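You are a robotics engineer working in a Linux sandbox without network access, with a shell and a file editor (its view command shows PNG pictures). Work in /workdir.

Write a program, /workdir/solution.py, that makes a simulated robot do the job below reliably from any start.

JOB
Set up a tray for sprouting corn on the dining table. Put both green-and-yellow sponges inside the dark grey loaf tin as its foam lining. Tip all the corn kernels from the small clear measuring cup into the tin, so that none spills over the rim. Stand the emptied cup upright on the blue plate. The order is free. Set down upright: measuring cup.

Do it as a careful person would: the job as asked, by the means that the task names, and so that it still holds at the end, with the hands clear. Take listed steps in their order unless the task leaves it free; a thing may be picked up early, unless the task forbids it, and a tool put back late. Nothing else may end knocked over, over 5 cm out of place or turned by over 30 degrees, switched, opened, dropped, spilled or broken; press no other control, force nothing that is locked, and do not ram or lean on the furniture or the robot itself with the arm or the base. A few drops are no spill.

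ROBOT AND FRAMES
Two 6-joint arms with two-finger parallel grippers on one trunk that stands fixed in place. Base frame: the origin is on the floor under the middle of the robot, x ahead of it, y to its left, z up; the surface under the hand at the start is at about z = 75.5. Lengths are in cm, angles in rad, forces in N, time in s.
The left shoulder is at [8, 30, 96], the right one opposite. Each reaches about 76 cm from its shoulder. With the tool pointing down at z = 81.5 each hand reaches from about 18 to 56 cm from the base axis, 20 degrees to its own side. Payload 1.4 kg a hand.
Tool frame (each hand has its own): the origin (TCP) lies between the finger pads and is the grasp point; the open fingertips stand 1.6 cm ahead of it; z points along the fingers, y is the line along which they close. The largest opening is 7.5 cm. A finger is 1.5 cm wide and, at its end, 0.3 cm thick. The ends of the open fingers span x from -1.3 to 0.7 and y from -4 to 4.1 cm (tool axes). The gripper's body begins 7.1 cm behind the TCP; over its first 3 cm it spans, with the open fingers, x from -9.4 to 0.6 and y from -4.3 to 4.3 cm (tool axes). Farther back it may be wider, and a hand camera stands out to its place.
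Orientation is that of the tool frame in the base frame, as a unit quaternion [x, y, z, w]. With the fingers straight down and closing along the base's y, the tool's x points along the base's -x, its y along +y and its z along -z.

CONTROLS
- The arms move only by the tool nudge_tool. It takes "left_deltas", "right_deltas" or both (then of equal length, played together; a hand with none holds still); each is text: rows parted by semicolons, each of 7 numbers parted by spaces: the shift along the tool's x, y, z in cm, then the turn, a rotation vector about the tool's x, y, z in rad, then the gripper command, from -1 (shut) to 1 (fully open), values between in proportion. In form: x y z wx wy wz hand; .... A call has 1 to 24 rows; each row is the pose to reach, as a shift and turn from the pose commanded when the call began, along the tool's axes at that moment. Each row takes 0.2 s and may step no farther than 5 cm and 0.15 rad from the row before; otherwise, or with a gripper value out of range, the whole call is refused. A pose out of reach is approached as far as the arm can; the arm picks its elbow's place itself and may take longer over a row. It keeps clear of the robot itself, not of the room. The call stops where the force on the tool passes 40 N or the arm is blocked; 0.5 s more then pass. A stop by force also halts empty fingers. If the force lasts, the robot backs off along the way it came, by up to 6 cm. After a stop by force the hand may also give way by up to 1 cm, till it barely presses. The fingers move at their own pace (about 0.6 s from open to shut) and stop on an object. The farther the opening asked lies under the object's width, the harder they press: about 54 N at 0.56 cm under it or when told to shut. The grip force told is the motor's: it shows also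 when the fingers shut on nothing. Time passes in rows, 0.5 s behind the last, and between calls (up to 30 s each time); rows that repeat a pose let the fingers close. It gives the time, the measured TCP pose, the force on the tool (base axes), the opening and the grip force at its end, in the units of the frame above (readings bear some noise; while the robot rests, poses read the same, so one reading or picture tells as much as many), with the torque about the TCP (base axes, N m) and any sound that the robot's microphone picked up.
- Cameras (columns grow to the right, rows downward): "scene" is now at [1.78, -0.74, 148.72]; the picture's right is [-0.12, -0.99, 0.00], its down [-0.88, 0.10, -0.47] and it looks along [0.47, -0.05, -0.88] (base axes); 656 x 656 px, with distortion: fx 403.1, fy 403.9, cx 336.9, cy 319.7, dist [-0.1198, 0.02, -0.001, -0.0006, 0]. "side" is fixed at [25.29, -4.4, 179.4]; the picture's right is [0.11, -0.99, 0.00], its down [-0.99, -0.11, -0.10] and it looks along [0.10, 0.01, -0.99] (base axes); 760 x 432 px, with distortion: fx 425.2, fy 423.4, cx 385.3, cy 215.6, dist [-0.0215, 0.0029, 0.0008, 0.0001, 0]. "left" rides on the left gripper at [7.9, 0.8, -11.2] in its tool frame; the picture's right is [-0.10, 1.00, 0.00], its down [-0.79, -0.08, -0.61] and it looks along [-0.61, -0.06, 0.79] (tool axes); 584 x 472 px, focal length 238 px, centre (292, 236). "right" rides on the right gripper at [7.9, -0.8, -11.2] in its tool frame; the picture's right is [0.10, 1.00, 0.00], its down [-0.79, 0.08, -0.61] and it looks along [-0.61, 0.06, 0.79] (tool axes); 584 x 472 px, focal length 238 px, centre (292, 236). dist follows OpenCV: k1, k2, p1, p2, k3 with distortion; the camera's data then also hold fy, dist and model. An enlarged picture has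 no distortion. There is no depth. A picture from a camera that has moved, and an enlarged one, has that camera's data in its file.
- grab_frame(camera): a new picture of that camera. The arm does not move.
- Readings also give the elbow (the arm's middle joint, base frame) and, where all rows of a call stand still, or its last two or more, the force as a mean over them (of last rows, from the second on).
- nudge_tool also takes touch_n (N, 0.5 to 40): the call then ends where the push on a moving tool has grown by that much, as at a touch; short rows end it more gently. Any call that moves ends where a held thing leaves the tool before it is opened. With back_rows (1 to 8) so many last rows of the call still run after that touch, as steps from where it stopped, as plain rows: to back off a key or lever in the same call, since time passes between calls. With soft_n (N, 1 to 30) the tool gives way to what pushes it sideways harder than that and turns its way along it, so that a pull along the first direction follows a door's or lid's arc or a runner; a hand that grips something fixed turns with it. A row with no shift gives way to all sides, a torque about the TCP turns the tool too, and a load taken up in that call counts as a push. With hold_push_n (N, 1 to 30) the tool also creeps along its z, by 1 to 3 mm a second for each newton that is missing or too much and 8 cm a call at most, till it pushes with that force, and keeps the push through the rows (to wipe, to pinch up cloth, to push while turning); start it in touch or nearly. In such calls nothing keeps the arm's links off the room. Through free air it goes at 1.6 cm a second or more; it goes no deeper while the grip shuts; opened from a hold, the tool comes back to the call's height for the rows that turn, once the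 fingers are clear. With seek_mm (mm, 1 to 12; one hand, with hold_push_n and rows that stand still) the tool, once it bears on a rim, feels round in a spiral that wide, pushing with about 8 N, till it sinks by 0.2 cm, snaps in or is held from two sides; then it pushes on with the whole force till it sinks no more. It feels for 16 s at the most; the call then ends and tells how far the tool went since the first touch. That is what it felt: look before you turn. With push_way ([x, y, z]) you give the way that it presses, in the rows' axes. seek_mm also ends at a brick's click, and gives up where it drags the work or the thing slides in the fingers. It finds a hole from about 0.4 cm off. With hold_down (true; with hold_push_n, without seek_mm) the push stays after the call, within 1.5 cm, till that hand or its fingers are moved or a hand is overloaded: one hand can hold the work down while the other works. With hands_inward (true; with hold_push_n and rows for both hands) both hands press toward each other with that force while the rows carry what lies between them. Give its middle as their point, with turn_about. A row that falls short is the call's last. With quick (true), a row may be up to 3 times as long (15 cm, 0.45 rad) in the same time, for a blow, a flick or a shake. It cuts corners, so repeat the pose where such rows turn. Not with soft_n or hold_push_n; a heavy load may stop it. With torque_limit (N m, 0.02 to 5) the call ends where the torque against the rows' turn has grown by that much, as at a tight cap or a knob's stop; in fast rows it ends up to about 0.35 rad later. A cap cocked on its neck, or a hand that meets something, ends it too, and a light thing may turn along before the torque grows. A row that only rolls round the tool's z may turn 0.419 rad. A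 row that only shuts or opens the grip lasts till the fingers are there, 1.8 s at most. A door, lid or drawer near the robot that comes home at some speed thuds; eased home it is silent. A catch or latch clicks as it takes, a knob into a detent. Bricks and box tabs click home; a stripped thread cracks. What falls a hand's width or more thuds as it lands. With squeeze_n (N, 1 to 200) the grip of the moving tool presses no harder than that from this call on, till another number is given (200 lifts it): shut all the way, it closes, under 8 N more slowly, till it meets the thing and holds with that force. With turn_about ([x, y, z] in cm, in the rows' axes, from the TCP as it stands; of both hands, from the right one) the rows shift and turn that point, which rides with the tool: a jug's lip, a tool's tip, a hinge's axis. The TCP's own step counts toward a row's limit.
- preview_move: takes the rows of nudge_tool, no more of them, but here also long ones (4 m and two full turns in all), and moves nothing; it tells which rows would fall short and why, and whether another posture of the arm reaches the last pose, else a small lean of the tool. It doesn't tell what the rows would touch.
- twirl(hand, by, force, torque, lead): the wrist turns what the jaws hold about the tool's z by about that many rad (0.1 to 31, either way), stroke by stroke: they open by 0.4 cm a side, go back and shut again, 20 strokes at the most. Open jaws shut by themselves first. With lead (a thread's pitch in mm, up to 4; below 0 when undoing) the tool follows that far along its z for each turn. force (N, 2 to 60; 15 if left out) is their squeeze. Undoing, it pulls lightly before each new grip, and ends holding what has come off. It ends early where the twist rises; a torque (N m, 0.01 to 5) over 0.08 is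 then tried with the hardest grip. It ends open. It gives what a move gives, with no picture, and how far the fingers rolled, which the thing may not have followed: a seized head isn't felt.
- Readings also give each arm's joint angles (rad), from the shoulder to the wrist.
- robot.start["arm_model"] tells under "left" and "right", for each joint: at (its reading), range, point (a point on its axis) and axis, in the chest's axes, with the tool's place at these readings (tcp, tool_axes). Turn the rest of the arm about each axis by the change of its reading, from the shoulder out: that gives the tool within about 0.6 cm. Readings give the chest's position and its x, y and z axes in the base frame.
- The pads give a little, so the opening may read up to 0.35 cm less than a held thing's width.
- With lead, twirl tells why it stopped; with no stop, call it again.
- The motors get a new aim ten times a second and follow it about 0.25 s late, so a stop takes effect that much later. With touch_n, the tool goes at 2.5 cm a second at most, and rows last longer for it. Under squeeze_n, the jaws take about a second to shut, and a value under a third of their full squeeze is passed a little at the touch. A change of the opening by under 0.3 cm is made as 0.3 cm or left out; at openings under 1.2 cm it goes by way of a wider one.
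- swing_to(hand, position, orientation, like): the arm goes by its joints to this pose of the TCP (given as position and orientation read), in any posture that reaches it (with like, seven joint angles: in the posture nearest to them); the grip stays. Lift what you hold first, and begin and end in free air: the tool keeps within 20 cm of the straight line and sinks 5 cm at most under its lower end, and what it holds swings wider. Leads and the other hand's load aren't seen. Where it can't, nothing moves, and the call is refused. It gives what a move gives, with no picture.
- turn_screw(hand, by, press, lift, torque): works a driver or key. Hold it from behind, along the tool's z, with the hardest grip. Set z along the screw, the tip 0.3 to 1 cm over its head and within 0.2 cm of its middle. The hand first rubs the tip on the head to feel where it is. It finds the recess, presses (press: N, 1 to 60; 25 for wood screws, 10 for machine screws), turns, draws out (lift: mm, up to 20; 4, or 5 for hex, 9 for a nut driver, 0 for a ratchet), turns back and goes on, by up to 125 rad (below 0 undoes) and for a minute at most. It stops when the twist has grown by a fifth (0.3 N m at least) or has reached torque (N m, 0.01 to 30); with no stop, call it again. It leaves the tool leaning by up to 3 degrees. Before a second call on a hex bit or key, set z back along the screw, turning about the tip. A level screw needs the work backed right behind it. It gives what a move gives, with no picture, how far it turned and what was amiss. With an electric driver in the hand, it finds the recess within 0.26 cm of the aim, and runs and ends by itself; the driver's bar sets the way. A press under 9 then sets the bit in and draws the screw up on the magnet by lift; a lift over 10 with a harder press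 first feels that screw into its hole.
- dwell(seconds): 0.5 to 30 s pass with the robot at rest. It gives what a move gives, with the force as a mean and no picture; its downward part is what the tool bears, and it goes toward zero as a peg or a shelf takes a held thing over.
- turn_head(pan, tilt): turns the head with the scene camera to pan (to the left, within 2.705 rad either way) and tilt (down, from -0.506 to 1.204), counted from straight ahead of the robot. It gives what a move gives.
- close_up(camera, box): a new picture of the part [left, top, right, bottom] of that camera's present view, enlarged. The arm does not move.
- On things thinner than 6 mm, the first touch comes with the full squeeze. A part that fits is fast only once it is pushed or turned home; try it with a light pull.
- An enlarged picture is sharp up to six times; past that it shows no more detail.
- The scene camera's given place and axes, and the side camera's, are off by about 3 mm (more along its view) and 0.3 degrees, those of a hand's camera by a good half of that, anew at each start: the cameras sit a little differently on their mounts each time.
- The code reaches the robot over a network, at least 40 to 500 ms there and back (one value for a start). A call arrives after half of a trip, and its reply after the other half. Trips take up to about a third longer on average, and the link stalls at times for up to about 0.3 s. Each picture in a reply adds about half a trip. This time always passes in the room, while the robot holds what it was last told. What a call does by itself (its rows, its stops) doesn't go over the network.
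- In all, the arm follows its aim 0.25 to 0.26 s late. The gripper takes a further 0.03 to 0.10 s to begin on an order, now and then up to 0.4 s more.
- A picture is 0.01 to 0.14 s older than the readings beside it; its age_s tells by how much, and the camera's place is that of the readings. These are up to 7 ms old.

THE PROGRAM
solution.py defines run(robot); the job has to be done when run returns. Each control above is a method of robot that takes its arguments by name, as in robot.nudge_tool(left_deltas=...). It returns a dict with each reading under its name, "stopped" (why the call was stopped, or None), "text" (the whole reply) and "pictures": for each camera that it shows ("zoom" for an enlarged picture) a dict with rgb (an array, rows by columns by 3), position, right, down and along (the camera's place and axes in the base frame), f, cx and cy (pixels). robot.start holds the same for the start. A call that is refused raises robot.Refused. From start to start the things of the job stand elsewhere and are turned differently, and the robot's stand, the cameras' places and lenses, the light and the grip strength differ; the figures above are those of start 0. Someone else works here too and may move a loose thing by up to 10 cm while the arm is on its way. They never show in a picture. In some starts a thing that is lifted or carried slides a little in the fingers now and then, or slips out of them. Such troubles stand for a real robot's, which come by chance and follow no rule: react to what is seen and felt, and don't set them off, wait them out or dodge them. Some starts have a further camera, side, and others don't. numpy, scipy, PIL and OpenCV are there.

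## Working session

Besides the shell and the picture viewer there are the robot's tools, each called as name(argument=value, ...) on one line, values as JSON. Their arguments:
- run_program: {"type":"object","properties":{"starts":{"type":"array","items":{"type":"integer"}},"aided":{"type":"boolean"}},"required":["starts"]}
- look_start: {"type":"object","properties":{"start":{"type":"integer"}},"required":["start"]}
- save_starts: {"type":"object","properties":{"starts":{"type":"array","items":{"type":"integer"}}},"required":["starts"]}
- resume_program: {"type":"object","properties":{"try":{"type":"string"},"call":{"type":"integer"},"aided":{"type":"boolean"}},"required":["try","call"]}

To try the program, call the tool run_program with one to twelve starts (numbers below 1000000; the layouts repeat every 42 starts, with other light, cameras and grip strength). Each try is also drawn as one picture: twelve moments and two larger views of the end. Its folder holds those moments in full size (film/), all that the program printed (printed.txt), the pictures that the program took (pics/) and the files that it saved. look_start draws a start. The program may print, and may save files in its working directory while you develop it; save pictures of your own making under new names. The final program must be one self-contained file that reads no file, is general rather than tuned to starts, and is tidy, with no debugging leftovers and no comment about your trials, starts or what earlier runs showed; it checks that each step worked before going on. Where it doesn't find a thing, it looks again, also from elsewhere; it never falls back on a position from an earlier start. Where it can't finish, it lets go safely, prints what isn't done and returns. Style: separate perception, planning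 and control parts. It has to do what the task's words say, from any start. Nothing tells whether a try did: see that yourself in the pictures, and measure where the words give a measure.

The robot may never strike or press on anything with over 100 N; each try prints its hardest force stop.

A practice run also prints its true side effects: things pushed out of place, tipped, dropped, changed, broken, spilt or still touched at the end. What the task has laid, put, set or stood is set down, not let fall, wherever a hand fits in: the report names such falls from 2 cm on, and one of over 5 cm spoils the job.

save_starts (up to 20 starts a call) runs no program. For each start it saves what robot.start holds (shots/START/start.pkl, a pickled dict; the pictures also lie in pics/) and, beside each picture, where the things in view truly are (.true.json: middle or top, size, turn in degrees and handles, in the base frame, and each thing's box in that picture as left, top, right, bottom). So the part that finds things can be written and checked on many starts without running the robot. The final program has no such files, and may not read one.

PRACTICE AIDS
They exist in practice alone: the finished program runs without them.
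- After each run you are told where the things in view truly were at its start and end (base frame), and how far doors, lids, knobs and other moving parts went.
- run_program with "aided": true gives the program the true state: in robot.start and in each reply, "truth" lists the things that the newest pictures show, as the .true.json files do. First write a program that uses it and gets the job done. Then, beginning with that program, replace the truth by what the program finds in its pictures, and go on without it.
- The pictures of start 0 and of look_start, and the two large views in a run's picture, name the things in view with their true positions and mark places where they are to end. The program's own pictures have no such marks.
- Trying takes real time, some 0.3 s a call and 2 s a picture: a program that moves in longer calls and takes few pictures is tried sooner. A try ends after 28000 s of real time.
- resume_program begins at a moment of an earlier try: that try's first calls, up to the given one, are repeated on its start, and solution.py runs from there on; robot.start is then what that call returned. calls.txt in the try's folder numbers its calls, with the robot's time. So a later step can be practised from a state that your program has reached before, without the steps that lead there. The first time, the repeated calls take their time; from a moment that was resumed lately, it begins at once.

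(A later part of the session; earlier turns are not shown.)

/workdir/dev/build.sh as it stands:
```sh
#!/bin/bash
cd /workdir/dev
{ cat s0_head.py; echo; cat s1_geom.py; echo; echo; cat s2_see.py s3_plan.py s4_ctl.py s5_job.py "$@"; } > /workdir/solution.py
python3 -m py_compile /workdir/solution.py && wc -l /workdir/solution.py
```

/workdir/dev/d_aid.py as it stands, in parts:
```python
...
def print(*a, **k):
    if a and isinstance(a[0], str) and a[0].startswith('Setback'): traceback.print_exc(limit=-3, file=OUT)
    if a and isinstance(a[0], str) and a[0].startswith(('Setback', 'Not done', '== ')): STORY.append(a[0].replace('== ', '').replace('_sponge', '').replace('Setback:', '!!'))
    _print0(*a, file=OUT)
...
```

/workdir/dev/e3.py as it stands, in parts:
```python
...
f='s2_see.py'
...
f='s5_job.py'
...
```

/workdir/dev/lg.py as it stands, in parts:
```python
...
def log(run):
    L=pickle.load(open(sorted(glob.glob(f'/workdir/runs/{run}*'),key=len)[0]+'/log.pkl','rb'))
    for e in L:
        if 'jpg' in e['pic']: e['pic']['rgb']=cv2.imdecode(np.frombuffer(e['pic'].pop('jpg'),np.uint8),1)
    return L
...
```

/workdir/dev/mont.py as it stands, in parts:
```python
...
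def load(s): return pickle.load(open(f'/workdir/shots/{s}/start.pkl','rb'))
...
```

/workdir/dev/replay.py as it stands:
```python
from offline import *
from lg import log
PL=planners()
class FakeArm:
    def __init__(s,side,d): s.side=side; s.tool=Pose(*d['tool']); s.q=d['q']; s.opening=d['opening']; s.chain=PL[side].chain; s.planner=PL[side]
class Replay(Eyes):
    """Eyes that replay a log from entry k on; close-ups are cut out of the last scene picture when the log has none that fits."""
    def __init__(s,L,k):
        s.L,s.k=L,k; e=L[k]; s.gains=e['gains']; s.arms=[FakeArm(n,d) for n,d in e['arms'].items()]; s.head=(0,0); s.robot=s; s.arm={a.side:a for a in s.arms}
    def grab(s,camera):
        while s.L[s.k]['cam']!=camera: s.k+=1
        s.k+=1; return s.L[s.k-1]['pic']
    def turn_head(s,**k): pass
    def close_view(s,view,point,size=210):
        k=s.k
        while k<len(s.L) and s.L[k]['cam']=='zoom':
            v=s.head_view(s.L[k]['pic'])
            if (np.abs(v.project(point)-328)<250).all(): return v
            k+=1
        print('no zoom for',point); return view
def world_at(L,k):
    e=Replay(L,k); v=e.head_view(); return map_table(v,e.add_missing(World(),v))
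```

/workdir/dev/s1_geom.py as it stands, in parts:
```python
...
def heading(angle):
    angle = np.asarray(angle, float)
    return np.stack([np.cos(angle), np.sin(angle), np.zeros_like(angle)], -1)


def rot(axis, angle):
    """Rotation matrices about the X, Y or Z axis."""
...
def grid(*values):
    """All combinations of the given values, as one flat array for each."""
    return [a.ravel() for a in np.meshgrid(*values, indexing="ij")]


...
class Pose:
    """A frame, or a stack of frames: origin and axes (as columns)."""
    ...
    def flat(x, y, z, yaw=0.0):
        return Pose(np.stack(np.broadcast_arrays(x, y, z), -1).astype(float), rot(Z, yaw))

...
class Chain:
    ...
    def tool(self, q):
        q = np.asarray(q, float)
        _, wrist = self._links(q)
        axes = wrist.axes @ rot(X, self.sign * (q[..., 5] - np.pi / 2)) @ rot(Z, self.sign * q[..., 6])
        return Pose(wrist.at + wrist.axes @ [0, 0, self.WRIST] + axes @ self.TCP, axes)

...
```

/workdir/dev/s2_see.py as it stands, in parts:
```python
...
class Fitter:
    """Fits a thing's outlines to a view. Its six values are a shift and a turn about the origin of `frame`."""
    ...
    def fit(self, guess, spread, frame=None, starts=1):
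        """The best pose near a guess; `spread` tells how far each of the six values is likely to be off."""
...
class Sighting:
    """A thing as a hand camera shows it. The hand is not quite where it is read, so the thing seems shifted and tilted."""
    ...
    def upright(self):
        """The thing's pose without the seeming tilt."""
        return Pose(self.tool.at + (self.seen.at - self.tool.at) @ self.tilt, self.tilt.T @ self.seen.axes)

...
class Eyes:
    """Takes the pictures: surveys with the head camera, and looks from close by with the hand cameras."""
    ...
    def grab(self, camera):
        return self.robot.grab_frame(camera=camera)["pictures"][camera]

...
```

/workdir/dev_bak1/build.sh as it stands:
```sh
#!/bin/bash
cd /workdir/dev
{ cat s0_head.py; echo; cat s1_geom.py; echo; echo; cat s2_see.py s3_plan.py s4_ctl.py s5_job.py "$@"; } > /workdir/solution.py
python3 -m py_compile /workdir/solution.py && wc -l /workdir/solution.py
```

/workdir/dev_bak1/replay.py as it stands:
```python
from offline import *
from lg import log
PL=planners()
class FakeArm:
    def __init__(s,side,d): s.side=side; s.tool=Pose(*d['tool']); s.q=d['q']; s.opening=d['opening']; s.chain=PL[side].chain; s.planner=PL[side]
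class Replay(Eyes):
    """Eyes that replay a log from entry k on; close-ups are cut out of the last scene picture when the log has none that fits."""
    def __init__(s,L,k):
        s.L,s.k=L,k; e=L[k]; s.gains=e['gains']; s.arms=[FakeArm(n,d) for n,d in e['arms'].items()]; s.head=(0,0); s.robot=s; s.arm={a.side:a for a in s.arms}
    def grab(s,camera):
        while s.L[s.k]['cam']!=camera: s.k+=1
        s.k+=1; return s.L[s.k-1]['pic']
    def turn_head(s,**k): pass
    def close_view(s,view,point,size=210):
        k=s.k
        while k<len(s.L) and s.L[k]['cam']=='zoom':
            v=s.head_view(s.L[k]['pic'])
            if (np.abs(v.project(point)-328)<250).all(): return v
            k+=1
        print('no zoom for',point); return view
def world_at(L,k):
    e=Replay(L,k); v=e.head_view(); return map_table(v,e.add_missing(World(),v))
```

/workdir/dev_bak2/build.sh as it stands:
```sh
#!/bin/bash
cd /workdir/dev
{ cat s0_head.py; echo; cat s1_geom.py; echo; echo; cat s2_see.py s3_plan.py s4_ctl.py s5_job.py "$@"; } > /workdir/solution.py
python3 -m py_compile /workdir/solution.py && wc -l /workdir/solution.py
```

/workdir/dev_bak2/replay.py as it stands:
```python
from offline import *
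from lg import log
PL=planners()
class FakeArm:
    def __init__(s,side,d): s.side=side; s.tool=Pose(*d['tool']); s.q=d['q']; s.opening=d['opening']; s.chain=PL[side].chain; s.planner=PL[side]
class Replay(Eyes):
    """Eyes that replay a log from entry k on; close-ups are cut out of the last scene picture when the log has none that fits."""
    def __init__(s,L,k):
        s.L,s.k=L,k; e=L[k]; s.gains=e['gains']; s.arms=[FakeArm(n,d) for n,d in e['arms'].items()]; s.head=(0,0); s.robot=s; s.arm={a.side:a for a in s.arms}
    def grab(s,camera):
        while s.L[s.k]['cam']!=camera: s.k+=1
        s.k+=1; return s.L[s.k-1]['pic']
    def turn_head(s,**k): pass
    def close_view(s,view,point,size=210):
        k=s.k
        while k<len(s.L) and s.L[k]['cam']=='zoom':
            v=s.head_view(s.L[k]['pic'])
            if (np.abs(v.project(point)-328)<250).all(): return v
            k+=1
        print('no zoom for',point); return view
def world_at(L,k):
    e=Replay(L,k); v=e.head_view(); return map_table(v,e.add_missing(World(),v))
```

```bash
cd /workdir/dev; cat s3_plan.py
```

```text
# ======================================================================================
# Planning
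# ======================================================================================

LEAST_ROOM = 0.04
GRIP_PITCHES = deg([-30, -15, 0, 10, 20, 25, 30, 35, 40, 45, 50])
GRIP_OFFSETS = np.array([-3.0, -2.0, 0.0, 2.0])   # of the TCP along a sponge
GRIP_DEPTH = 2.0                                  # of the fingertips under a sponge's top
DRAG_DEPTH, DRAG_LAG = 1.3, 0.8                   # how deep a dragging fingertip is told to go, and how far it lags
TIPPING = np.array([3.8, 3.2])                    # a dragged sponge tips with less than this ahead of the fingertip
EASY_GRIP = 0.3                                   # what even an easy grip costs
HOVER = 6.5
RELEASE_OPENING = 7.0
CUP_GRIP_HEIGHT = 5.3
CUP_PITCHES = deg([-42, 57, -47, 62, -37])        # below zero, the camera looks into the cup
POUR_TILTS = deg([0, 10, 20, 30, 40, 50, 60, 70, 80, 90, 100, 110, 119, 127])
CARRY_HEIGHT = TABLE + TIN_HEIGHT + 2.5           # of a carried cup's foot
REST = np.array([-0.6, -0.5, 0.0, 1.3, 0.9, np.pi / 2, 0.0])    # folded upright, out of the head camera's way
TUCK = np.array([0.0, -0.1, 0.0, 1.75, 1.4, np.pi / 2, 0.0])   # drawn in, on the way up from the start


def shortfall(value, wanted):
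    return np.clip(1.0 - value / wanted, 0.0, None) ** 2


@dataclass
class Way:
    """A sponge's poses under a fingertip, the places where that may touch it, and the risk of each."""
    sponges: Pose
    contacts: np.ndarray
    risks: np.ndarray
    normal: np.ndarray = None     # of the side that is pushed; none where the finger presses from above


@dataclass
class Slide:
    """A fingertip's way with a sponge: two tool poses that lead to it, then those in touch."""
    tools: Pose
    from_above: bool
    end: Pose


@dataclass
class Planner:
    """Finds hand poses and paths for one arm. Costs run from 0 (easy) up; inf is impossible."""
    chain: Chain
    spare: float = 1.0        # reach that a grip on a sponge leaves unused, for what a look from close by corrects

    def distance(self, place):
        return np.linalg.norm((place - self.chain.root)[:2])

    def measure(self, world, tools, hull):
        """Joint room and clearance of a stack of tool poses."""
        q, room = self.chain.joints(tools)
        links, radii = self.chain.arm_hull(q)
        centres = np.concatenate([tools.outer(hull[:, :3]), links], -2)
        return room, world.gap(centres, np.r_[hull[:, 3], radii])

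    def rate(self, world, paths, hull, least=0.3, wanted=1.2, spare=0.0):
        """Cost of each of N short paths, given as tool poses (N, K)."""
        room = self.chain.joints(paths, spare)[1].min(-1)
        cost = np.full(len(room), np.inf)
        good = np.flatnonzero(room > LEAST_ROOM)
        if len(good):
            gap = self.measure(world, paths[good], hull)[1].min(-1)
            cost[good] = np.where(gap > least, 2.0 * shortfall(room[good], 0.3) + 4.0 * shortfall(gap, wanted), np.inf)
        return cost

    def entry(self, tools, rise=HOVER):
        """The way down to each tool pose, as poses (N, K) from the bottom up."""
        return Pose.stack([tools.moved(h * UP) for h in (0.0, 1.5, 3.5, rise)], 1)

    # ---- sponges ----

    @staticmethod
    def sponge_grips(sponges, flip, pitch, offset, lean):
        """Tool poses that take flat sponges across their width."""
        azimuth = sponges.yaw + flip
        axes = tool_axes(azimuth, pitch, lean)
        tips = np.array([(x, y, 1.6) for x in (-1.0, 0.6) for y in (-3.9, 3.9)])
        drop = -(tips @ inverse(axes))[..., 2].min(-1)
        rise = SPONGE[2] - GRIP_DEPTH - 2.0 * np.abs(lean) + drop
        return Pose(sponges.at + heading(azimuth) * offset[..., None] + rise[..., None] * UP, axes)

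    def holds(self):
        """A sponge's pose in the tool frame for each grip pitch and offset."""
        pitch, offset = grid(GRIP_PITCHES, GRIP_OFFSETS)
        return self.sponge_grips(Pose(np.zeros(3)), 0 * pitch, pitch, offset, 0 * pitch).inv()

    def best_grip(self, world, sponge, hold_costs):
        """The best grip on a sponge in a world without it, given what each hold will cost afterwards: cost, tool pose."""
        pitches, offsets = grid(GRIP_PITCHES, GRIP_OFFSETS)
        hold, flip, lean = grid(np.flatnonzero(np.isfinite(hold_costs)), [0.0, np.pi], deg([0, -5, 5, -10, 10]))
        if not len(hold):
            return np.inf, None
        tools = self.sponge_grips(sponge, flip, pitches[hold], offsets[hold], lean)
        cost = self.rate(world, self.entry(tools), sighted_hull(), least=0.5, spare=max(self.spare, 0.0))
        cost += hold_costs[hold] + (lean / deg(7)) ** 2 + (offsets[hold] / 4) ** 2 + 0.3 * pitches[hold] ** 2
        best = cost.argmin()
        return cost[best], tools[best]

    def set_downs(self, world, spot, holds):
        """For each hold, the best way to lay the sponge at a spot (a pose on its floor): costs, tool poses."""
        hold, flip, tilt, lean = grid(np.arange(len(holds)), [0.0, np.pi], deg([0, -8, 8, -16]), deg([0, -6, 6]))
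        axes = rot(Z, spot.yaw + flip) @ rot(X, lean) @ rot(Y, -tilt)
        height = half_height(axes)
        resting = Pose(spot.at + height[:, None] * UP, axes) @ holds[hold].inv()
        base = 1.2 * (height - SPONGE[2]) + (lean / deg(10)) ** 2
        costs, tools = np.full(len(holds), np.inf), [None] * len(holds)
        for fall in (0.0, 0.7, 1.4, 2.4):
            prior = base + 1.2 * fall + 2.0 * np.maximum(fall + height - SPONGE[2] - 1.5, 0)
            tried = np.flatnonzero(prior < costs[hold])
            poses = resting[tried].moved(fall * UP)
            cost = prior[tried] + self.rate(world, self.entry(poses, HOVER - fall), hand_hull(RELEASE_OPENING), 0.1, 1.0)
            for k in np.flatnonzero(np.isfinite(cost)):
                if cost[k] < costs[hold[tried[k]]]:
                    costs[hold[tried[k]]], tools[hold[tried[k]]] = cost[k], poses[k]
        return costs, tools

    def grip_trouble(self, world, sponges, hold_costs):
        """How far each of N sponge poses is from an easy grip; smooth also where none is possible."""
        pitches, offsets = grid(GRIP_PITCHES, GRIP_OFFSETS)
        usable = np.flatnonzero(np.isfinite(hold_costs) & (offsets <= 0))
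        usable = usable[np.argsort(hold_costs[usable] - 0.5 * pitches[usable])][:10]
        n, hold, flip, lean = grid(np.arange(len(sponges)), usable, [0.0, np.pi], deg([0, -5, 5]))
        tools = self.sponge_grips(sponges[n], flip, pitches[hold], offsets[hold], lean)
        room = self.chain.joints(Pose.stack([tools, tools.moved(HOVER * UP)]), self.spare)[1].min(0)
        cost = 5.0 * np.maximum(0.4 - room, 0) + hold_costs[hold] - hold_costs[usable].min() + (lean / deg(7)) ** 2
        cost = cost.reshape(len(sponges), -1)
        few = np.argsort(cost, 1)[:, :8] + cost.shape[1] * np.arange(len(sponges))[:, None]
        gap = self.measure(world, tools[few], sighted_hull())[1]
        return (cost.ravel()[few] + 2.5 * np.maximum(1.1 - gap, 0)).min(1)

    @staticmethod
    def slides(sponge):
        """Ways to move a flat sponge with one fingertip.

        Pressed on the top, it follows without turning, and stays flat while enough of it lies ahead of
        the finger. Pushed low on a side, it turns about a fixed centre.
        """
        shares = np.linspace(0, 1, 5)
        on_top = block(np.linspace(-3.2, 3.2, 9), np.linspace(-1.8, 1.8, 7), [SPONGE[2]])
        inside = (SPONGE[:2] - np.abs(on_top[:, :2])).min(1)
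        for way in heading(np.arange(24) * np.pi / 12):
            ahead = (SPONGE[:2] - np.abs(on_top[:, :2] + TIPPING * way[:2])).min(1)
            risks = 5.0 * shortfall(ahead, 1.9) + 2.0 * shortfall(inside, 2.4) + 0.4 * np.cross(on_top, way)[:, 2] ** 2
            usable = np.argsort(risks + 2.0 * np.abs(np.cross(on_top, way)[:, 2]))[:16]
            for length in (4.0, 7.0, 10.0):
                yield Way(sponge @ Pose(shares[:, None] * length * way, rot(Z, 0 * shares)), on_top[usable], risks[usable])
        for axis, side, end, slant in itertools.product((0, 1), (-1, 1), (-1, 1), deg([-25, 0, 25])):
            contact, normal = np.array([0.0, 0.0, -0.2]), np.zeros(3)
            contact[axis], contact[1 - axis], normal[axis] = side * SPONGE[axis], end * (SPONGE[1 - axis] - 2.1), -side
            force = rot(Z, slant) @ normal
            curvature = np.cross(contact, force)[2] / 4.2 ** 2
            if abs(curvature) < 0.05:
                continue
            pivot = np.cross(UP, force) / curvature
            for angle in deg([20, 35, 50, 65]):
                turned = rot(Z, shares * angle * np.sign(curvature))
                if angle / abs(curvature) < 8.0:
                    yield Way(sponge @ Pose(pivot - turned @ pivot, turned), contact[None], np.full(1, 0.8), normal)

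    def finger_path(self, world, way, end):
        """The best slide for a way, from beside or above the sponge to the end, and its cost."""
        start, from_above = way.sponges[0], way.normal is None
        bearing = np.arctan2(*(start.at - self.chain.root)[1::-1])
        k, swing, pitch, roll = grid(np.arange(len(way.contacts)), deg([-20, -5, 5, 20]), deg([20, 35, 50, 56, 62, 70]),
                                     deg([0, -60, 60, -85, 85, -105, 105]))
        axes = tool_axes(bearing + swing, pitch) @ rot(Z, roll)
        tips = np.swapaxes(way.sponges.outer(way.contacts), 0, 1)[k]
        tips[:, -1] += from_above * DRAG_LAG * unit(tips[:, -1] - tips[:, 0])
        first = tips[:, :1] + (1.5 * UP if from_above else -2.0 * start.axes @ way.normal)
        tips = np.concatenate([first + 4.5 * UP, first, tips], 1)
        paths = Pose(tips - (axes @ FINGERTIP)[:, None], np.repeat(axes[:, None], tips.shape[1], 1))
        hull = hand_hull(0.0)
        cost = self.rate(world, paths, hull, least=0.6, wanted=1.5, spare=min(self.spare - 1.1, -0.1))
        cost += 0.5 * pitch ** 2 + way.risks[k]
        good = np.flatnonzero(np.isfinite(cost))
        if len(good):
            states = way.sponges[[0, 0, 0, 1, 2, 3, 4]]
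            gaps = box_distance((paths[good].outer(hull[:, :3]) - states.at[:, None]) @ states.axes, SPONGE) - hull[:, 3]
            clear = np.minimum(gaps[:, :2].min((1, 2)), gaps[:, 2:, hull[:, 2] < -1.0].min((1, 2)))
            cost[good] += np.where(clear > 0.3, 3.0 * shortfall(clear, 1.0), np.inf)
        return cost.min(), Slide(paths[cost.argmin()], from_above, end)

    def within_reach(self, tools):
        """The tool poses, each pitched about its fingertip by as little as keeps the arm off full stretch."""
        tips = tools.outer(FINGERTIP[None])
        across = unit(np.cross(tips - self.chain.root, UP))
        turns = Rotation.from_rotvec((across * deg(np.arange(7.0))[:, None]).reshape(-1, 3)).as_matrix()
        axes = turns.reshape(len(tools), -1, 3, 3) @ tools.axes[:, None]
        options = Pose(tips - axes @ FINGERTIP, axes)
        return options[np.arange(len(tools)), np.minimum(self.chain.joints(options)[1], 0.2).argmax(1)]

    def slide_options(self, world, sponge, hold_costs):
        """The ways that keep a sponge clear of things and of the table's edge: effort, trouble left, way."""
        ways, efforts = [], []
        for way in self.slides(sponge):
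            gaps, inward = world.sponge_gap(way.sponges), world.top(way.sponges.at)
            if gaps[1:].min() > min(0.8, gaps[0] - 0.1) and inward[1:].min() >= min(7.0, inward[0]):
                ways.append(way)
                efforts.append(0.4 + 0.03 * np.linalg.norm(way.sponges.at[-1] - sponge.at) + shortfall(gaps[-1], 2.5))
        ends = [way.sponges[-1] for way in ways]
        return zip(efforts, self.grip_trouble(world, Pose.stack(ends), hold_costs), ways) if ways else ()

    def best_slide(self, world, sponge, hold_costs, limit):
        """Best-first search for slides that lead to an easy grip; the world is without the sponge.

        Tells the first slide on the cheapest way to a grip, if all of that costs less than `limit`, else None.
        """
        def same(a, b):
            return np.linalg.norm(a.at - b.at) < 2.5 and abs(wrap(a.yaw - b.yaw, np.pi)) < deg(15)

        def branch(pose, spent, first):
            visited.append(pose)
            for effort, trouble, way in self.slide_options(world, pose, hold_costs):
                heapq.heappush(queue, (spent + effort + trouble, next(order), spent + effort, way, False, first))

        queue, visited, order, best = [], [], itertools.count(), None
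        branch(sponge, 0.0, None)
        while queue and len(visited) < 14 and limit > hold_costs.min() + queue[0][0] + EASY_GRIP:
            estimate, _, spent, way, checked, first = heapq.heappop(queue)
            end = way.sponges[-1]
            if any(same(end, pose) for pose in visited):
                continue
            if not checked:
                cost, slide = self.finger_path(world, way, end)
                if np.isfinite(cost):
                    heapq.heappush(queue, (estimate + 0.5 * cost, next(order), spent + 0.5 * cost, way, True, first or slide))
                continue
            cost = spent + self.best_grip(world, end, hold_costs)[0]
            if cost < limit:
                best, limit = first, cost
            branch(end, spent, first)
        return best

    def best_topple(self, world, sponge):
        """How to pull a standing or leaning sponge over by its top, toward the arm if there is room: cost, slide."""
        top = np.abs(sponge.axes[2]).argmax()
        contact = np.eye(3)[top] * SPONGE * np.sign(sponge.axes[2])
        face = np.arctan2(*(sponge.axes[:, 2] * np.copysign(1.0, sponge.axes[2, 2]))[1::-1])
        on_end = abs(sponge.axes[2, 0]) > abs(sponge.axes[2, 1])
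        floor = TABLE + TIN_FLOOR * world.in_tin(sponge)
        options = []
        for turn, toll in ((0.0, 0.0), (np.pi, 4.0 * abs(sponge.axes[2, 2])), (np.pi / 2, 2.0), (-np.pi / 2, 2.0)):
            stroke = (SPONGE[2] + SPONGE[0 if on_end else 1]) * heading(face + turn)
            end = Pose.flat(*(sponge.at + stroke)[:2], floor + SPONGE[2] + 0.3, face + (0.0 if on_end else np.pi / 2))
            way = Way(sponge.moved(np.linspace(0, 1, 5)[:, None] * stroke), contact[None], np.zeros(1))
            cost, slide = self.finger_path(world, way, end)
            cost += toll + 2.0 * max(-world.sponge_gap(end), 0.0) + 20.0 * shortfall(world.top(end.at), 7.0)
            options.append((cost + 0.3 * max(self.distance(end.at) - 62.0, 0.0), slide))
        return min(options, key=lambda option: option[0])

    # ---- cup ----

    @staticmethod
    def cup_grip(pitch):
        """The tool in the frame of the held cup."""
        return Pose(np.array([-0.3 * np.sign(pitch), 0.0, CUP_GRIP_HEIGHT]), tool_axes(0.0, pitch))

    @staticmethod
    def laden_hull(grip):
        return np.concatenate([hand_hull(2 * CUP_MOUTH), carried(cup_hull(), grip.inv())])

    def cup_stands(self, world, place, grip):
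        """The hand at a standing cup from all sides: costs, and the cup's poses turned with the hand."""
        azimuth = np.arange(48) * np.pi / 24
        cups = Pose.flat(*(np.full(len(azimuth), value) for value in place), azimuth)
        paths = self.entry(cups @ grip, CARRY_HEIGHT - place[2])
        return self.rate(replace(world, cup=None), paths, hand_hull(OPENING), least=0.5, wanted=2.0), cups

    def carry(self, world, start, end, grip):
        """Poses of the upright cup from one place to another, round the shoulder, or None."""
        ends = np.stack([start.at, end.at]) - self.chain.root
        radius, bearing = np.hypot(ends[:, 0], ends[:, 1]), np.arctan2(ends[:, 1], ends[:, 0])
        hull = self.laden_hull(grip)
        share = np.linspace(0, 1, 16)
        short = wrap(end.yaw - start.yaw)
        for turn, rise in itertools.product((short, short - 2 * np.pi * np.sign(short)), (0.0, 3.0, 7.0)):
            at = heading(np.interp(share, [0, 1], bearing)) * np.interp(share, [0, 1], radius)[:, None]
            at[:, 2] = np.interp(share, [0, 1], ends[:, 2]) + rise * np.minimum(1, 5 * np.minimum(share, 1 - share))
            cups = Pose(at + self.chain.root, rot(Z, start.yaw + share * turn))
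            room, gap = self.measure(replace(world, cup=None), cups @ grip, hull)
            if room.min() > LEAST_ROOM / 2 and gap.min() > min(1.5, gap[0] - 0.2, gap[-1] - 0.2):
                return cups
        return None

    def pours(self, world, grip):
        """Ways to tip the cup over the tin with its lip low, best first: cost and the cup's poses.

        The lip lies on the side of the cup that is turned away from the hand, clear of the fingers.
        """
        world = replace(world, cup=None)
        camera_up = grip.axes[0, 2] < 0
        sides = np.pi + deg([0, -30, 30, -60, 60]) if camera_up else deg([0, -20, 20, -40, 40])
        way, drift, side, along, back = grid(np.arange(24) * np.pi / 12, deg([0, -35, 35, -70, 70]), sides,
                                             np.arange(-6.0, 7.0, 3.0), [0.0, 7.0])
        ways = way[:, None] + drift[:, None] * (POUR_TILTS - deg(90)) / POUR_TILTS[-1]
        axes = rot(Z, ways) @ rot(Y, POUR_TILTS) @ rot(Z, -side)[:, None]
        stream = heading(way - world.tin.yaw)
        lips = world.tin.outer(np.stack([along, -1.5 * stream[:, 1], 0 * along], -1))
        inward = unit((self.chain.root - lips) * [1, 1, 0]) * back[:, None]
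        lips = lips[:, None] + inward[:, None] * np.clip(1 - POUR_TILTS / deg(40), 0, 1)[:, None]
        lowest = np.interp(POUR_TILTS, deg([0, 30, 80, 130]),
                           [CARRY_HEIGHT - TABLE + CUP_HEIGHT, 14.5, TIN_HEIGHT, TIN_HEIGHT + 0.5])
        lip = CUP_MOUTH * heading(side) + CUP_HEIGHT * UP
        cups = Pose(lips + lowest[:, None] * UP - apply(axes, lip[:, None]), axes)
        room = self.chain.joints(cups[:, 1::2].moved(UP) @ grip)[1].min(1)
        ahead = TIN_MOUTH[0] - np.abs(along + 4.0 * stream[:, 0])
        prior = (3.0 * shortfall(room, 0.3) + 1.0 * stream[:, 1] ** 2 + 4.0 * shortfall(ahead, 9.0)
                 + 4.0 * shortfall(TIN_MOUTH[0] - np.abs(along), 8.0) + 0.3 * drift ** 2 + 0.1 * back)
        order = [k for k in np.argsort(prior) if room[k] > LEAST_ROOM][:200]
        cups, hull = cups[order], self.laden_hull(grip)
        rise, tight = np.zeros(cups.at.shape[:2]), np.ones(cups.at.shape[:2], bool)
        for _ in range(10):
            tight[tight] = self.measure(world, cups[tight].moved(rise[tight][:, None] * UP) @ grip, hull)[1] < 1.5
            rise += 0.8 * tight
        steps = np.abs(np.subtract.outer(*2 * [np.arange(len(POUR_TILTS))]))
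        rise = (rise[:, None, :] - 1.5 * steps).max(-1)
        cups = cups.moved(rise[..., None] * UP)
        cost = prior[order] + 0.7 * rise[:, POUR_TILTS > deg(65)].mean(1)
        cost[tight.any(1) | (self.chain.joints(cups @ grip)[1].min(1) < LEAST_ROOM)] = np.inf
        return [(cost[k], cups[k]) for k in np.argsort(cost) if np.isfinite(cost[k])]

    def best_stand(self, world, stands, other, grip):
        """Of the cup's stands, the best one that a carry links with the upright pose `other`: cost, pose."""
        costs, cups = stands
        costs = costs + 0.3 * np.abs(wrap(cups.yaw - other.yaw))
        for k in np.argsort(costs)[:min(10, np.isfinite(costs).sum())]:
            if self.carry(world, cups[k].moved((CARRY_HEIGHT - cups.at[k, 2]) * UP), other, grip) is not None:
                return costs[k], cups[k]
        return np.inf, None

    def best_pour(self, world, cup, grip):
        """For the carried cup, the way to the tin and its poses while it is tipped, or None."""
        for _, cups in self.pours(world, grip)[:25]:
            way = self.carry(world, cup, cups[0], grip)
            if way is not None:
                return way, cups
        return None

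    def to_plate(self, world, cup, grip):
        """For the carried cup, the way to above the plate and its pose on it, or None."""
        stand = self.best_stand(world, self.cup_stands(world, world.plate.at + PLATE_FLOOR * UP, grip), cup, grip)[1]
        way = stand and self.carry(world, cup, levelled(stand, CARRY_HEIGHT), grip)
        return way and (way, stand)

    def best_cup_plan(self, world):
        """How to take the cup so that it can be poured and stood on the plate: cost, grip, cup pose."""
        best = (np.inf, None, None)
        for pitch in CUP_PITCHES:
            grip = self.cup_grip(pitch)
            takes = self.cup_stands(world, world.cup.at, grip)
            leaves = self.cup_stands(world, world.plate.at + PLATE_FLOOR * UP, grip)
            if np.isinf(takes[0].min() + leaves[0].min()):
                continue
            seen = set()
            for cost, cups in self.pours(world, grip):
                key = round(float(cups.yaw[0]) / 0.5)
                if cost + takes[0].min() + leaves[0].min() >= best[0]:
                    break
                if key not in seen:
                    seen.add(key)
                    taking, cup = self.best_stand(world, takes, cups[0], grip)
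                    total = cost + taking + self.best_stand(world, leaves, cups[0], grip)[0]
                    best = min(best, (total, grip, cup), key=lambda plan: plan[0])
        return best

    # ---- free moves ----

    def raised(self, tool, height):
        """Two poses on the way up: straight at first, then leaning back as far as the arm's length asks."""
        inward = unit((self.chain.root - tool.at) * [1, 1, 0])
        tops = tool.moved(height * UP + np.arange(6.0)[:, None] * inward)
        room = np.minimum(self.chain.joints(tops)[1], 2 * LEAST_ROOM)
        return Pose.chain([tool.moved(min(height, HOVER) * UP), tops[int(room.argmax())]])

    def way_down(self, world, tool, level, hull):
        """Poses that swing a raised load round the shoulder and lower it over a free place, or None.

        With the tool at the height `level`, the load would stand on the table.
        """
        swing, inward = grid(deg(np.arange(-60, 61, 5)), [0.0, 5.0, 10.0, -5.0])
        share, radial = np.minimum(np.arange(11) / 7, 1.0), tool.at - self.chain.root
        turns = rot(Z, swing[:, None] * share)
        at = self.chain.root + apply(turns, radial - (inward[:, None] * share)[..., None] * unit(radial * [1, 1, 0]))
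        at[:, -4:, 2] = np.linspace(tool.at[2], level + 2.0, 4)
        paths, ends = Pose(at, turns @ tool.axes), at[:, -1] + (TABLE + 1.0 - level - 2.0) * UP
        cost = self.rate(world, paths[:, 1:], hull, least=0.5, wanted=2.0) + np.abs(swing) + 0.05 * np.abs(inward)
        cost += 3.0 * shortfall(world.things_distance(ends), 14.0) + np.where(world.top(ends) > 8.0, 0.0, np.inf)
        return paths[cost.argmin()] if np.isfinite(cost.min()) else None

    def lookout(self, world):
        """A tool pose from which the hand camera looks down on the tin and what is round it, or None."""
        pitch, back = grid(deg([-30, -15, 0, 15]), [-8.0, -4.0, 0.0, 5.0, 10.0, 15.0])
        bearing = np.arctan2(*(world.tin.at - self.chain.root)[1::-1])
        tools = Pose(world.tin.at + 20.0 * UP - back[:, None] * heading(bearing), tool_axes(bearing, pitch))
        cost = self.rate(world, tools[:, None], hand_hull(OPENING), least=2.0) + 0.1 * back + pitch
        return tools[cost.argmin()] if np.isfinite(cost.min()) else None

    def route(self, world, start, goal, hull):
        """Joint angles on a clear way from one posture to another: as low as is safe, else by the rest posture."""
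        def lifted(q, share):
            return q + share * (REST - q) * [0, 1, 0, 1, 1, 0, 0]

        high = min(np.abs((q - REST)[[1, 3, 4]]).max() for q in (start, goal)) < 0.15
        best, widest = None, -np.inf
        for share in (0.8,) if high else (0.0, 0.15, 0.3, 0.5, 0.8):
            corners = [start, lifted(start, share), lifted(goal, share), goal]
            path = np.concatenate([np.linspace(a, b, 12)[1:] for a, b in zip(corners, corners[1:])])
            tools = self.chain.tool(np.r_[[start], path])
            gap = self.measure(world, tools, hull)[1]
            margin = gap.min() - min(3.0, gap[0] - 0.2, gap[-1] - 0.2)
            if margin > widest:
                best, widest = path, margin
            if margin >= 0:
                break
        return best


def tin_spots(world, inside):
    """Where a further sponge can lie in the tin: (cost, pose on the floor), lengthwise or across."""
    free = [(-TIN_BED[0], TIN_BED[0])]
    for sponge in inside:
        along = world.tin.inner(sponge.outer(sponge_hull()[:, :3]))[:, 0]
        low, high = along.min() - 0.6, along.max() + 0.6
        free = [part for a, b in free for part in ((a, min(b, low)), (max(a, high), b))]
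    spots = []
    for a, b in free:
        for half, yaw, bed, needed, margins in ((SPONGE[0], 0.0, 0.0, 0.3, [0.6]), (SPONGE[1], np.pi / 2, 0.4, 1.4, [1.6, 3.0])):
            slack = b - a - 2 * half
            if slack < needed:
                continue
            margins = [min(m, slack / 2) for m in (margins + [slack / 2, 2.0] if inside else margins)]
            for along in sorted({round(u, 1) for m in margins for u in (a + half + m, b - half - m)}):
                tight = min(along - half - a, b - along - half) if inside else 1.0
                spots.append((2.0 * bed + 1.5 * shortfall(tight, 1.3), world.tin @ Pose.flat(along, 0.0, TIN_FLOOR + bed, yaw)))
    on_the_other = [(along, yaw) for along in (-5.0, 0.0, 5.0) for yaw in (0.0, np.pi / 2)]
    return spots or [(0.0, world.tin @ Pose.flat(along, 0.0, TIN_FLOOR + 2 * SPONGE[2], yaw)) for along, yaw in on_the_other]


def lining_costs(planners, world):
    """The spots for the next sponge, their own costs, and for each arm what each hold will cost at each spot.

    The world is without that sponge. A spot's own cost also counts how well it leaves room for the other one.
    """
    waiting = [s for s in world.sponges if not world.in_tin(s)]
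    own, spots = zip(*tin_spots(world, [s for s in world.sponges if world.in_tin(s)]))
    own = np.array(own)
    costs = {side: np.array([p.set_downs(world, spot, p.holds())[0] for spot in spots]) for side, p in planners.items()}
    if waiting:
        reach = {side: p.distance(waiting[0].at) for side, p in planners.items()}
        second = own + np.min([costs[side].min(1) for side in planners if reach[side] <= max(min(reach.values()), 58.0)], 0)
        along = np.array([world.tin.inner(spot.at)[0] for spot in spots])
        half = np.array([np.abs(world.tin.axes[:, 0] @ spot.axes) @ SPONGE for spot in spots])
        fits = np.abs(along[:, None] - along) > half[:, None] + half + 0.3
        own = own + np.where(fits, np.minimum(second, 20.0), 30.0).min(1)
    return spots, own, costs


def sponge_plan(planners, world, sponge, slide_toll):
    """The arm that is to handle a sponge next, and its grip pose, or a slide if that gains more than the toll, or None."""
    rest = world.without(sponge)
    _, own, costs = lining_costs(planners, rest)
    holds = {side: (own[:, None] + cost).min(0) for side, cost in costs.items()}
    grips = {side: p.best_grip(rest, sponge, holds[side]) for side, p in planners.items()}
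    side = min(grips, key=lambda name: grips[name][0])
    cost, grip = grips[side]
    for other in sorted(planners, key=lambda name: planners[name].distance(sponge.at)):
        limit = cost - slide_toll
        if limit > holds[other].min() + EASY_GRIP + 1.0:
            slide = planners[other].best_slide(rest, sponge, holds[other], limit)
            if slide is not None:
                return other, slide
    return side, grip if np.isfinite(cost) else None


def topple_plan(planners, world, sponge):
    """The arm that is to pull a sponge over, and its slide or None."""
    options = {side: p.best_topple(world.without(sponge), sponge) for side, p in planners.items()}
    side = min(options, key=lambda name: options[name][0])
    return side, options[side][1] if np.isfinite(options[side][0]) else None


def lining_pose(planners, side, world, held):
    """The tool pose at which an arm best lets go of the sponge that it holds, or None."""
    spots, own, _ = lining_costs(planners, world)
    options = [planners[side].set_downs(world, spot, held[None]) for spot in spots]
    return options[np.argmin(own + [costs[0] for costs, _ in options])][1][0]
```

```bash
cd /workdir/dev; cat > t40.py <<'E'
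from replay import *
import glob,os,sys,pickle
tag=sys.argv[1]; rng=np.random.default_rng(1)
runs=[os.path.basename(os.path.dirname(p)) for p in sorted(glob.glob('/workdir/runs/02[89]*/log.pkl'))]
class NoHead(Replay):
    def head_view(s,p=None): raise KeyError
REC=[]; CUR={}
def ff(self,near,known,turns,spread,frame=None):
    x, y, turn = grid(np.arange(-9, 10, 4.5), np.arange(-9, 10, 4.5), turns)
    guesses = Pose.flat(known.at[0] + x, known.at[1] + y, known.at[2], known.yaw + turn)[np.hypot(x, y) < 11.0]
    far=[self.fit(guesses[k], spread, frame) for k in range(len(guesses))]
    CUR['fits']=[near]+far
    return near.pose
Fitter.follow=ff
for run in runs:
    L=log(run)
    for k,e in enumerate(L):
        if e['tag']!=tag or e['cam']=='scene' or rng.random()<(0.55 if tag=='tin' else 0.0): continue
        a=e['args']; known=Pose(*a[2])
        for trial in range(3):
            R=NoHead(L,k); arm=R.arm[e['cam']]
            kn=known if trial==0 else Pose(known.at+heading(rng.uniform(0,7))*rng.uniform(5,10),rot(Z,rng.uniform(-.3,.3))@known.axes)
            s=getattr(R,tag)(arm,a[1],kn)
            if trial==0: s0=s
            fits=[(f.support,f.in_sight,np.linalg.norm((Sighting(kn,f.pose,arm.tool).upright.at-s0.upright.at)[:2]),Sighting(kn,f.pose,arm.tool).moved) for f in CUR['fits']]
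            REC.append(dict(run=run,k=k,trial=trial,first=len(a)<4 or a[3] is None,z=arm.tool.at[2],cup=len(a[1])<100,fits=np.array(fits,float)))
    pickle.dump(REC,open(f'/tmp/t40_{tag}.pkl','wb'))
E
(OMP_NUM_THREADS=1 timeout 560 python3 t40.py tin > /tmp/t40a.txt 2>&1 &) ; OMP_NUM_THREADS=1 timeout 560 python3 t40.py plate; sleep 5; cat /tmp/t40a.txt; ls -la /tmp/t40_*
```

```text
-rw-r--r-- 1 agent agent 92303 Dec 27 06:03 /tmp/t40_plate.pkl
-rw-r--r-- 1 agent agent 12942 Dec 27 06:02 /tmp/t40_tin.pkl
```

```bash
cd /workdir/dev; cat > t41.py <<'E'
import pickle,sys,numpy as np,collections
np.set_printoptions(precision=2,suppress=True,linewidth=200)
R=pickle.load(open(f'/tmp/t40_{sys.argv[1]}.pkl','rb'))
def status(r,i):
    f=r['fits'][i] if i is not None else None
    if f is None: return 'none'
    if f[2]<2.5: return 'ok'
    return 'wm' if f[3] else 'WS'
def q(f): return f[...,0]*np.sqrt(f[...,1])
def rule_old(F):
    near=F[0]; c=[i for i in range(1,len(F)) if near[0]<0.75 and F[i,0]>max(near[0]+0.1,0.65)] or [0]
    i=max(c,key=lambda i:q(F[i])); return i if q(F[i])>0.25 and F[i,0]>0.6 else None
def mk(m,p,least=0.65,gate=2):
    def rule(F):
        sc=F[:,0]*F[:,1]**p
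        c=[i for i in range(1,len(F)) if sc[0]<gate and F[i,3] and sc[i]>sc[0]+m and F[i,0]>least] or [0]
        i=max(c,key=lambda i:sc[i]); return i if q(F[i])>0.25 and F[i,0]>0.6 else None
    return rule
rules={'old':rule_old}
for p in (0.0,0.25,0.5):
    for m in (0.03,0.06,0.1,0.15): rules[f'p{p} m{m}']=mk(m,p)
print(len(R))
for n,rule in rules.items():
    print(n,[sorted(collections.Counter(status(r,rule(r['fits'])) for r in R if (r['trial']==0)==b).items()) for b in (True,False)])
if len(sys.argv)>2:
    rule=rules[sys.argv[2]]
    for r in R:
        i=rule(r['fits']); st=status(r,i)
        if st!='ok':
            F=r['fits']; good=F[F[:,2]<2.5]
            print(r['run'],r['k'],r['trial'],r['first'],round(r['z']),st,'near',F[0],'pick',F[i] if i is not None else None,'true',good[q(good).argmax()] if len(good) else None)
E
python3 t41.py plate 'p0.25 m0.06'; sleep 420; python3 t41.py tin
```

```text
117
old [[('ok', 39)], [('WS', 7), ('ok', 68), ('wm', 3)]]
p0.0 m0.03 [[('none', 1), ('ok', 38)], [('WS', 1), ('ok', 75), ('wm', 2)]]
p0.0 m0.06 [[('none', 1), ('ok', 38)], [('WS', 2), ('ok', 74), ('wm', 2)]]
p0.0 m0.1 [[('none', 1), ('ok', 38)], [('WS', 2), ('ok', 73), ('wm', 3)]]
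p0.0 m0.15 [[('none', 1), ('ok', 38)], [('WS', 3), ('ok', 72), ('wm', 3)]]
p0.25 m0.03 [[('none', 1), ('ok', 38)], [('WS', 1), ('ok', 74), ('wm', 3)]]
p0.25 m0.06 [[('none', 1), ('ok', 38)], [('WS', 1), ('ok', 74), ('wm', 3)]]
p0.25 m0.1 [[('none', 1), ('ok', 38)], [('WS', 3), ('ok', 72), ('wm', 3)]]
p0.25 m0.15 [[('none', 1), ('ok', 38)], [('WS', 4), ('ok', 70), ('wm', 4)]]
p0.5 m0.03 [[('none', 1), ('ok', 38)], [('WS', 1), ('ok', 74), ('wm', 3)]]
p0.5 m0.06 [[('none', 1), ('ok', 38)], [('WS', 2), ('ok', 73), ('wm', 3)]]
p0.5 m0.1 [[('none', 1), ('ok', 38)], [('WS', 4), ('ok', 71), ('wm', 3)]]
p0.5 m0.15 [[('none', 1), ('ok', 38)], [('WS', 5), ('ok', 69), ('wm', 4)]]
028_start49 55 1 True 90 WS near [0.97 0.45 4.44 0.  ] pick [0.97 0.45 4.44 0.  ] true [1.   0.39 1.4  1.  ]
028_start49 55 2 True 90 wm near [0.77 0.38 3.76 0.  ] pick [0.97 0.44 3.87 1.  ] true [1.   0.39 0.82 1.  ]
029_start101 74 0 True 90 none near [0.59 0.34 0.   0.  ] pick None true [0.71 0.35 1.33 0.  ]
029_start89 73 1 True 90 wm near [ 0.31  0.36 10.56  0.  ] pick [1.   0.5  2.86 1.  ] true [1.   0.44 0.21 1.  ]
029_start89 73 2 True 90 wm near [0.91 0.41 3.98 1.  ] pick [0.97 0.49 2.61 1.  ] true [1.   0.44 1.13 1.  ]
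126
old [[('WS', 1), ('ok', 41)], [('WS', 7), ('none', 3), ('ok', 66), ('wm', 8)]]
p0.0 m0.03 [[('ok', 37), ('wm', 5)], [('WS', 1), ('none', 4), ('ok', 71), ('wm', 8)]]
p0.0 m0.06 [[('ok', 38), ('wm', 4)], [('WS', 1), ('none', 4), ('ok', 71), ('wm', 8)]]
p0.0 m0.1 [[('ok', 42)], [('WS', 5), ('none', 4), ('ok', 66), ('wm', 9)]]
p0.0 m0.15 [[('ok', 42)], [('WS', 10), ('none', 5), ('ok', 61), ('wm', 8)]]
p0.25 m0.03 [[('ok', 38), ('wm', 4)], [('WS', 2), ('none', 3), ('ok', 75), ('wm', 4)]]
p0.25 m0.06 [[('ok', 40), ('wm', 2)], [('WS', 2), ('none', 3), ('ok', 75), ('wm', 4)]]
p0.25 m0.1 [[('ok', 42)], [('WS', 3), ('none', 5), ('ok', 72), ('wm', 4)]]
p0.25 m0.15 [[('ok', 42)], [('WS', 7), ('none', 10), ('ok', 64), ('wm', 3)]]
p0.5 m0.03 [[('ok', 38), ('wm', 4)], [('WS', 2), ('none', 3), ('ok', 72), ('wm', 7)]]
p0.5 m0.06 [[('ok', 42)], [('WS', 3), ('none', 6), ('ok', 69), ('wm', 6)]]
p0.5 m0.1 [[('ok', 42)], [('WS', 4), ('none', 10), ('ok', 66), ('wm', 4)]]
p0.5 m0.15 [[('ok', 42)], [('WS', 7), ('none', 12), ('ok', 62), ('wm', 3)]]
```

```bash
cd /workdir/dev; python3 - <<'E'
import pickle,numpy as np
np.set_printoptions(precision=2,suppress=True,linewidth=200)
for tag in ('tin','plate'):
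    R=pickle.load(open(f'/tmp/t40_{tag}.pkl','rb'))
    q=lambda f:f[...,0]*np.sqrt(f[...,1])
    print(tag,len(R))
    print(' base q',np.sort([q(r['fits'][0]) for r in R if r['trial']==0]))
    print(' base margin',np.sort([max([q(f) for f in r['fits'][1:] if f[3] and f[0]>0.65]+[0])-q(r['fits'][0]) for r in R if r['trial']==0])[-12:])
    print(' wrong near q',np.sort([q(r['fits'][0]) for r in R if r['trial'] and r['fits'][0,2]>2.5 and not r['fits'][0,3]])[-25:])
E
sed -i "s/^if len(sys.argv)>2:/rules['g']=mk(0.06,0.5,gate=0.7)\nif len(sys.argv)>2:/" t41.py; python3 t41.py tin g | tail -22
```

```text
tin 126
 base q [0.4  0.4  0.4  0.42 0.42 0.42 0.42 0.44 0.45 0.47 0.47 0.47 0.48 0.5  0.54 0.54 0.54 0.56 0.57 0.57 0.57 0.58 0.58 0.59 0.59 0.6  0.61 0.62 0.63 0.63 0.63 0.64 0.64 0.66 0.67 0.68 0.68 0.68 0.69
 0.7  0.7  0.74]
 base margin [-0.13 -0.12 -0.1  -0.09 -0.06 -0.06 -0.05 -0.05  0.04  0.05  0.05  0.05]
 wrong near q [0.38 0.4  0.41 0.42 0.43 0.43 0.43 0.43 0.43 0.44 0.45 0.46 0.46 0.46 0.46 0.47 0.47 0.48 0.48 0.48 0.49 0.5  0.51 0.55 0.58]
plate 117
 base q [0.34 0.37 0.4  0.43 0.51 0.52 0.6  0.61 0.66 0.66 0.67 0.68 0.69 0.69 0.72 0.72 0.72 0.72 0.73 0.73 0.73 0.73 0.73 0.74 0.74 0.74 0.74 0.75 0.76 0.76 0.77 0.77 0.77 0.77 0.8  0.8  0.82 0.84 0.85]
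 base margin [-0.23 -0.21 -0.21 -0.2  -0.15 -0.15 -0.09 -0.06 -0.05 -0.05 -0.03 -0.01]
 wrong near q [0.18 0.18 0.19 0.2  0.2  0.21 0.24 0.29 0.3  0.43 0.44 0.44 0.46 0.47 0.5  0.51 0.52 0.54 0.54 0.57 0.59 0.6  0.62 0.64 0.65]
p0.25 m0.06 [[('ok', 40), ('wm', 2)], [('WS', 2), ('none', 3), ('ok', 75), ('wm', 4)]]
p0.25 m0.1 [[('ok', 42)], [('WS', 3), ('none', 5), ('ok', 72), ('wm', 4)]]
p0.25 m0.15 [[('ok', 42)], [('WS', 7), ('none', 10), ('ok', 64), ('wm', 3)]]
p0.5 m0.03 [[('ok', 38), ('wm', 4)], [('WS', 2), ('none', 3), ('ok', 72), ('wm', 7)]]
p0.5 m0.06 [[('ok', 42)], [('WS', 3), ('none', 6), ('ok', 69), ('wm', 6)]]
p0.5 m0.1 [[('ok', 42)], [('WS', 4), ('none', 10), ('ok', 66), ('wm', 4)]]
p0.5 m0.15 [[('ok', 42)], [('WS', 7), ('none', 12), ('ok', 62), ('wm', 3)]]
029_start101 55 1 False 87 wm near [0.61 0.57 8.83 0.  ] pick [ 0.75  0.68 16.34  1.  ] true [0.8  0.53 0.86 1.  ]
029_start101 55 2 False 87 wm near [0.62 0.56 8.02 0.  ] pick [ 0.75  0.66 15.95  1.  ] true [0.79 0.54 0.38 1.  ]
029_start101 72 1 True 86 wm near [0.34 0.68 7.3  0.  ] pick [ 0.7   0.68 17.38  1.  ] true [0.65 0.38 0.08 1.  ]
029_start101 72 2 True 86 none near [0.19 0.41 8.31 0.  ] pick None true [0.62 0.39 0.19 1.  ]
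029_start102 18 1 False 87 none near [0.44 0.47 8.07 0.  ] pick None true [0.52 0.64 2.28 1.  ]
029_start102 18 2 False 87 none near [ 0.48  0.92 10.67  0.  ] pick None true [0.6  0.65 1.31 1.  ]
029_start109 20 2 True 89 WS near [0.66 0.59 5.14 0.  ] pick [0.66 0.59 5.14 0.  ] true [0.75 0.53 0.5  1.  ]
029_start109 57 1 True 91 wm near [0.55 0.6  9.62 0.  ] pick [ 0.68  0.53 13.62  1.  ] true [0.77 0.34 1.5  1.  ]
029_start109 57 2 True 91 WS near [0.79 0.33 5.02 0.  ] pick [0.79 0.33 5.02 0.  ] true [0.8  0.34 1.63 1.  ]
029_start109 71 2 True 86 WS near [0.66 0.53 6.49 0.  ] pick [0.66 0.53 6.49 0.  ] true [0.72 0.38 0.79 1.  ]
029_start110 66 1 False 85 none near [0.45 0.44 7.08 0.  ] pick None true [0.6  0.38 1.3  1.  ]
029_start110 68 2 False 89 wm near [0.55 0.51 8.48 0.  ] pick [ 0.69  0.45 17.73  1.  ] true [0.75 0.31 1.59 1.  ]
029_start118 51 1 True 91 wm near [0.85 0.33 3.29 1.  ] pick [0.85 0.33 3.29 1.  ] true [0.83 0.32 1.23 1.  ]
029_start120 50 1 True 87 none near [0.54 0.47 3.35 0.  ] pick None true [0.72 0.35 0.13 1.  ]
029_start120 50 2 True 87 none near [0.58 0.44 3.8  0.  ] pick None true [0.72 0.34 1.05 0.  ]
```

```bash
cd /workdir/dev; cat > d_head.py <<'E'

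_pl0 = Eyes.past_load
def _pl(self, *a):
    self.grab('scene')
    return _pl0(self, *a)
Eyes.past_load = _pl
E
./build.sh d_aid.py d_head.py
```

```text
1995 /workdir/solution.py
```

run_program(starts=[131], aided=true)

```text
start 131: the program ran to its end; ended at 263 s after 180 calls; force stops 0; side effects: none; picture: runs/031_start131/film.png
truly, at the start (base frame, cm): sponge middle [58.4, -7.2, 77.1]; loaf tin middle [57.0, -24.0, 79.0], turned -180.0 degrees; sponge middle [77.5, -29.1, 77.1]; measuring beaker middle [40.4, -27.7, 79.3], turned 94.0 degrees; side plate middle [31.0, -12.0, 76.6], turned -180.0 degrees; salt shaker middle [39.3, -44.5, 81.5], turned 180.0 degrees; pepper shaker middle [39.3, -49.7, 81.5], turned 180.0 degrees; serving turntable middle [50.0, -47.0, 77.7], turned to -0.0 degrees (shut 0.0, open 360.0)
truly, at the end (base frame, cm): sponge middle [52.7, -24.0, 78.1]; loaf tin middle [57.0, -24.0, 79.0], turned -180.0 degrees; sponge middle [62.3, -24.0, 77.5]; measuring beaker middle [30.9, -11.5, 79.8], turned 147.0 degrees; side plate middle [31.0, -12.0, 76.6], turned 180.0 degrees
truly, parts that move: serving turntable turns from 0 (shut) to 360 (open) degrees: -0 at the start, -0 to -0 on the way, -0 at the end
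slide take lay release slide topple slide take lay release take_cup pour stand_cup
```

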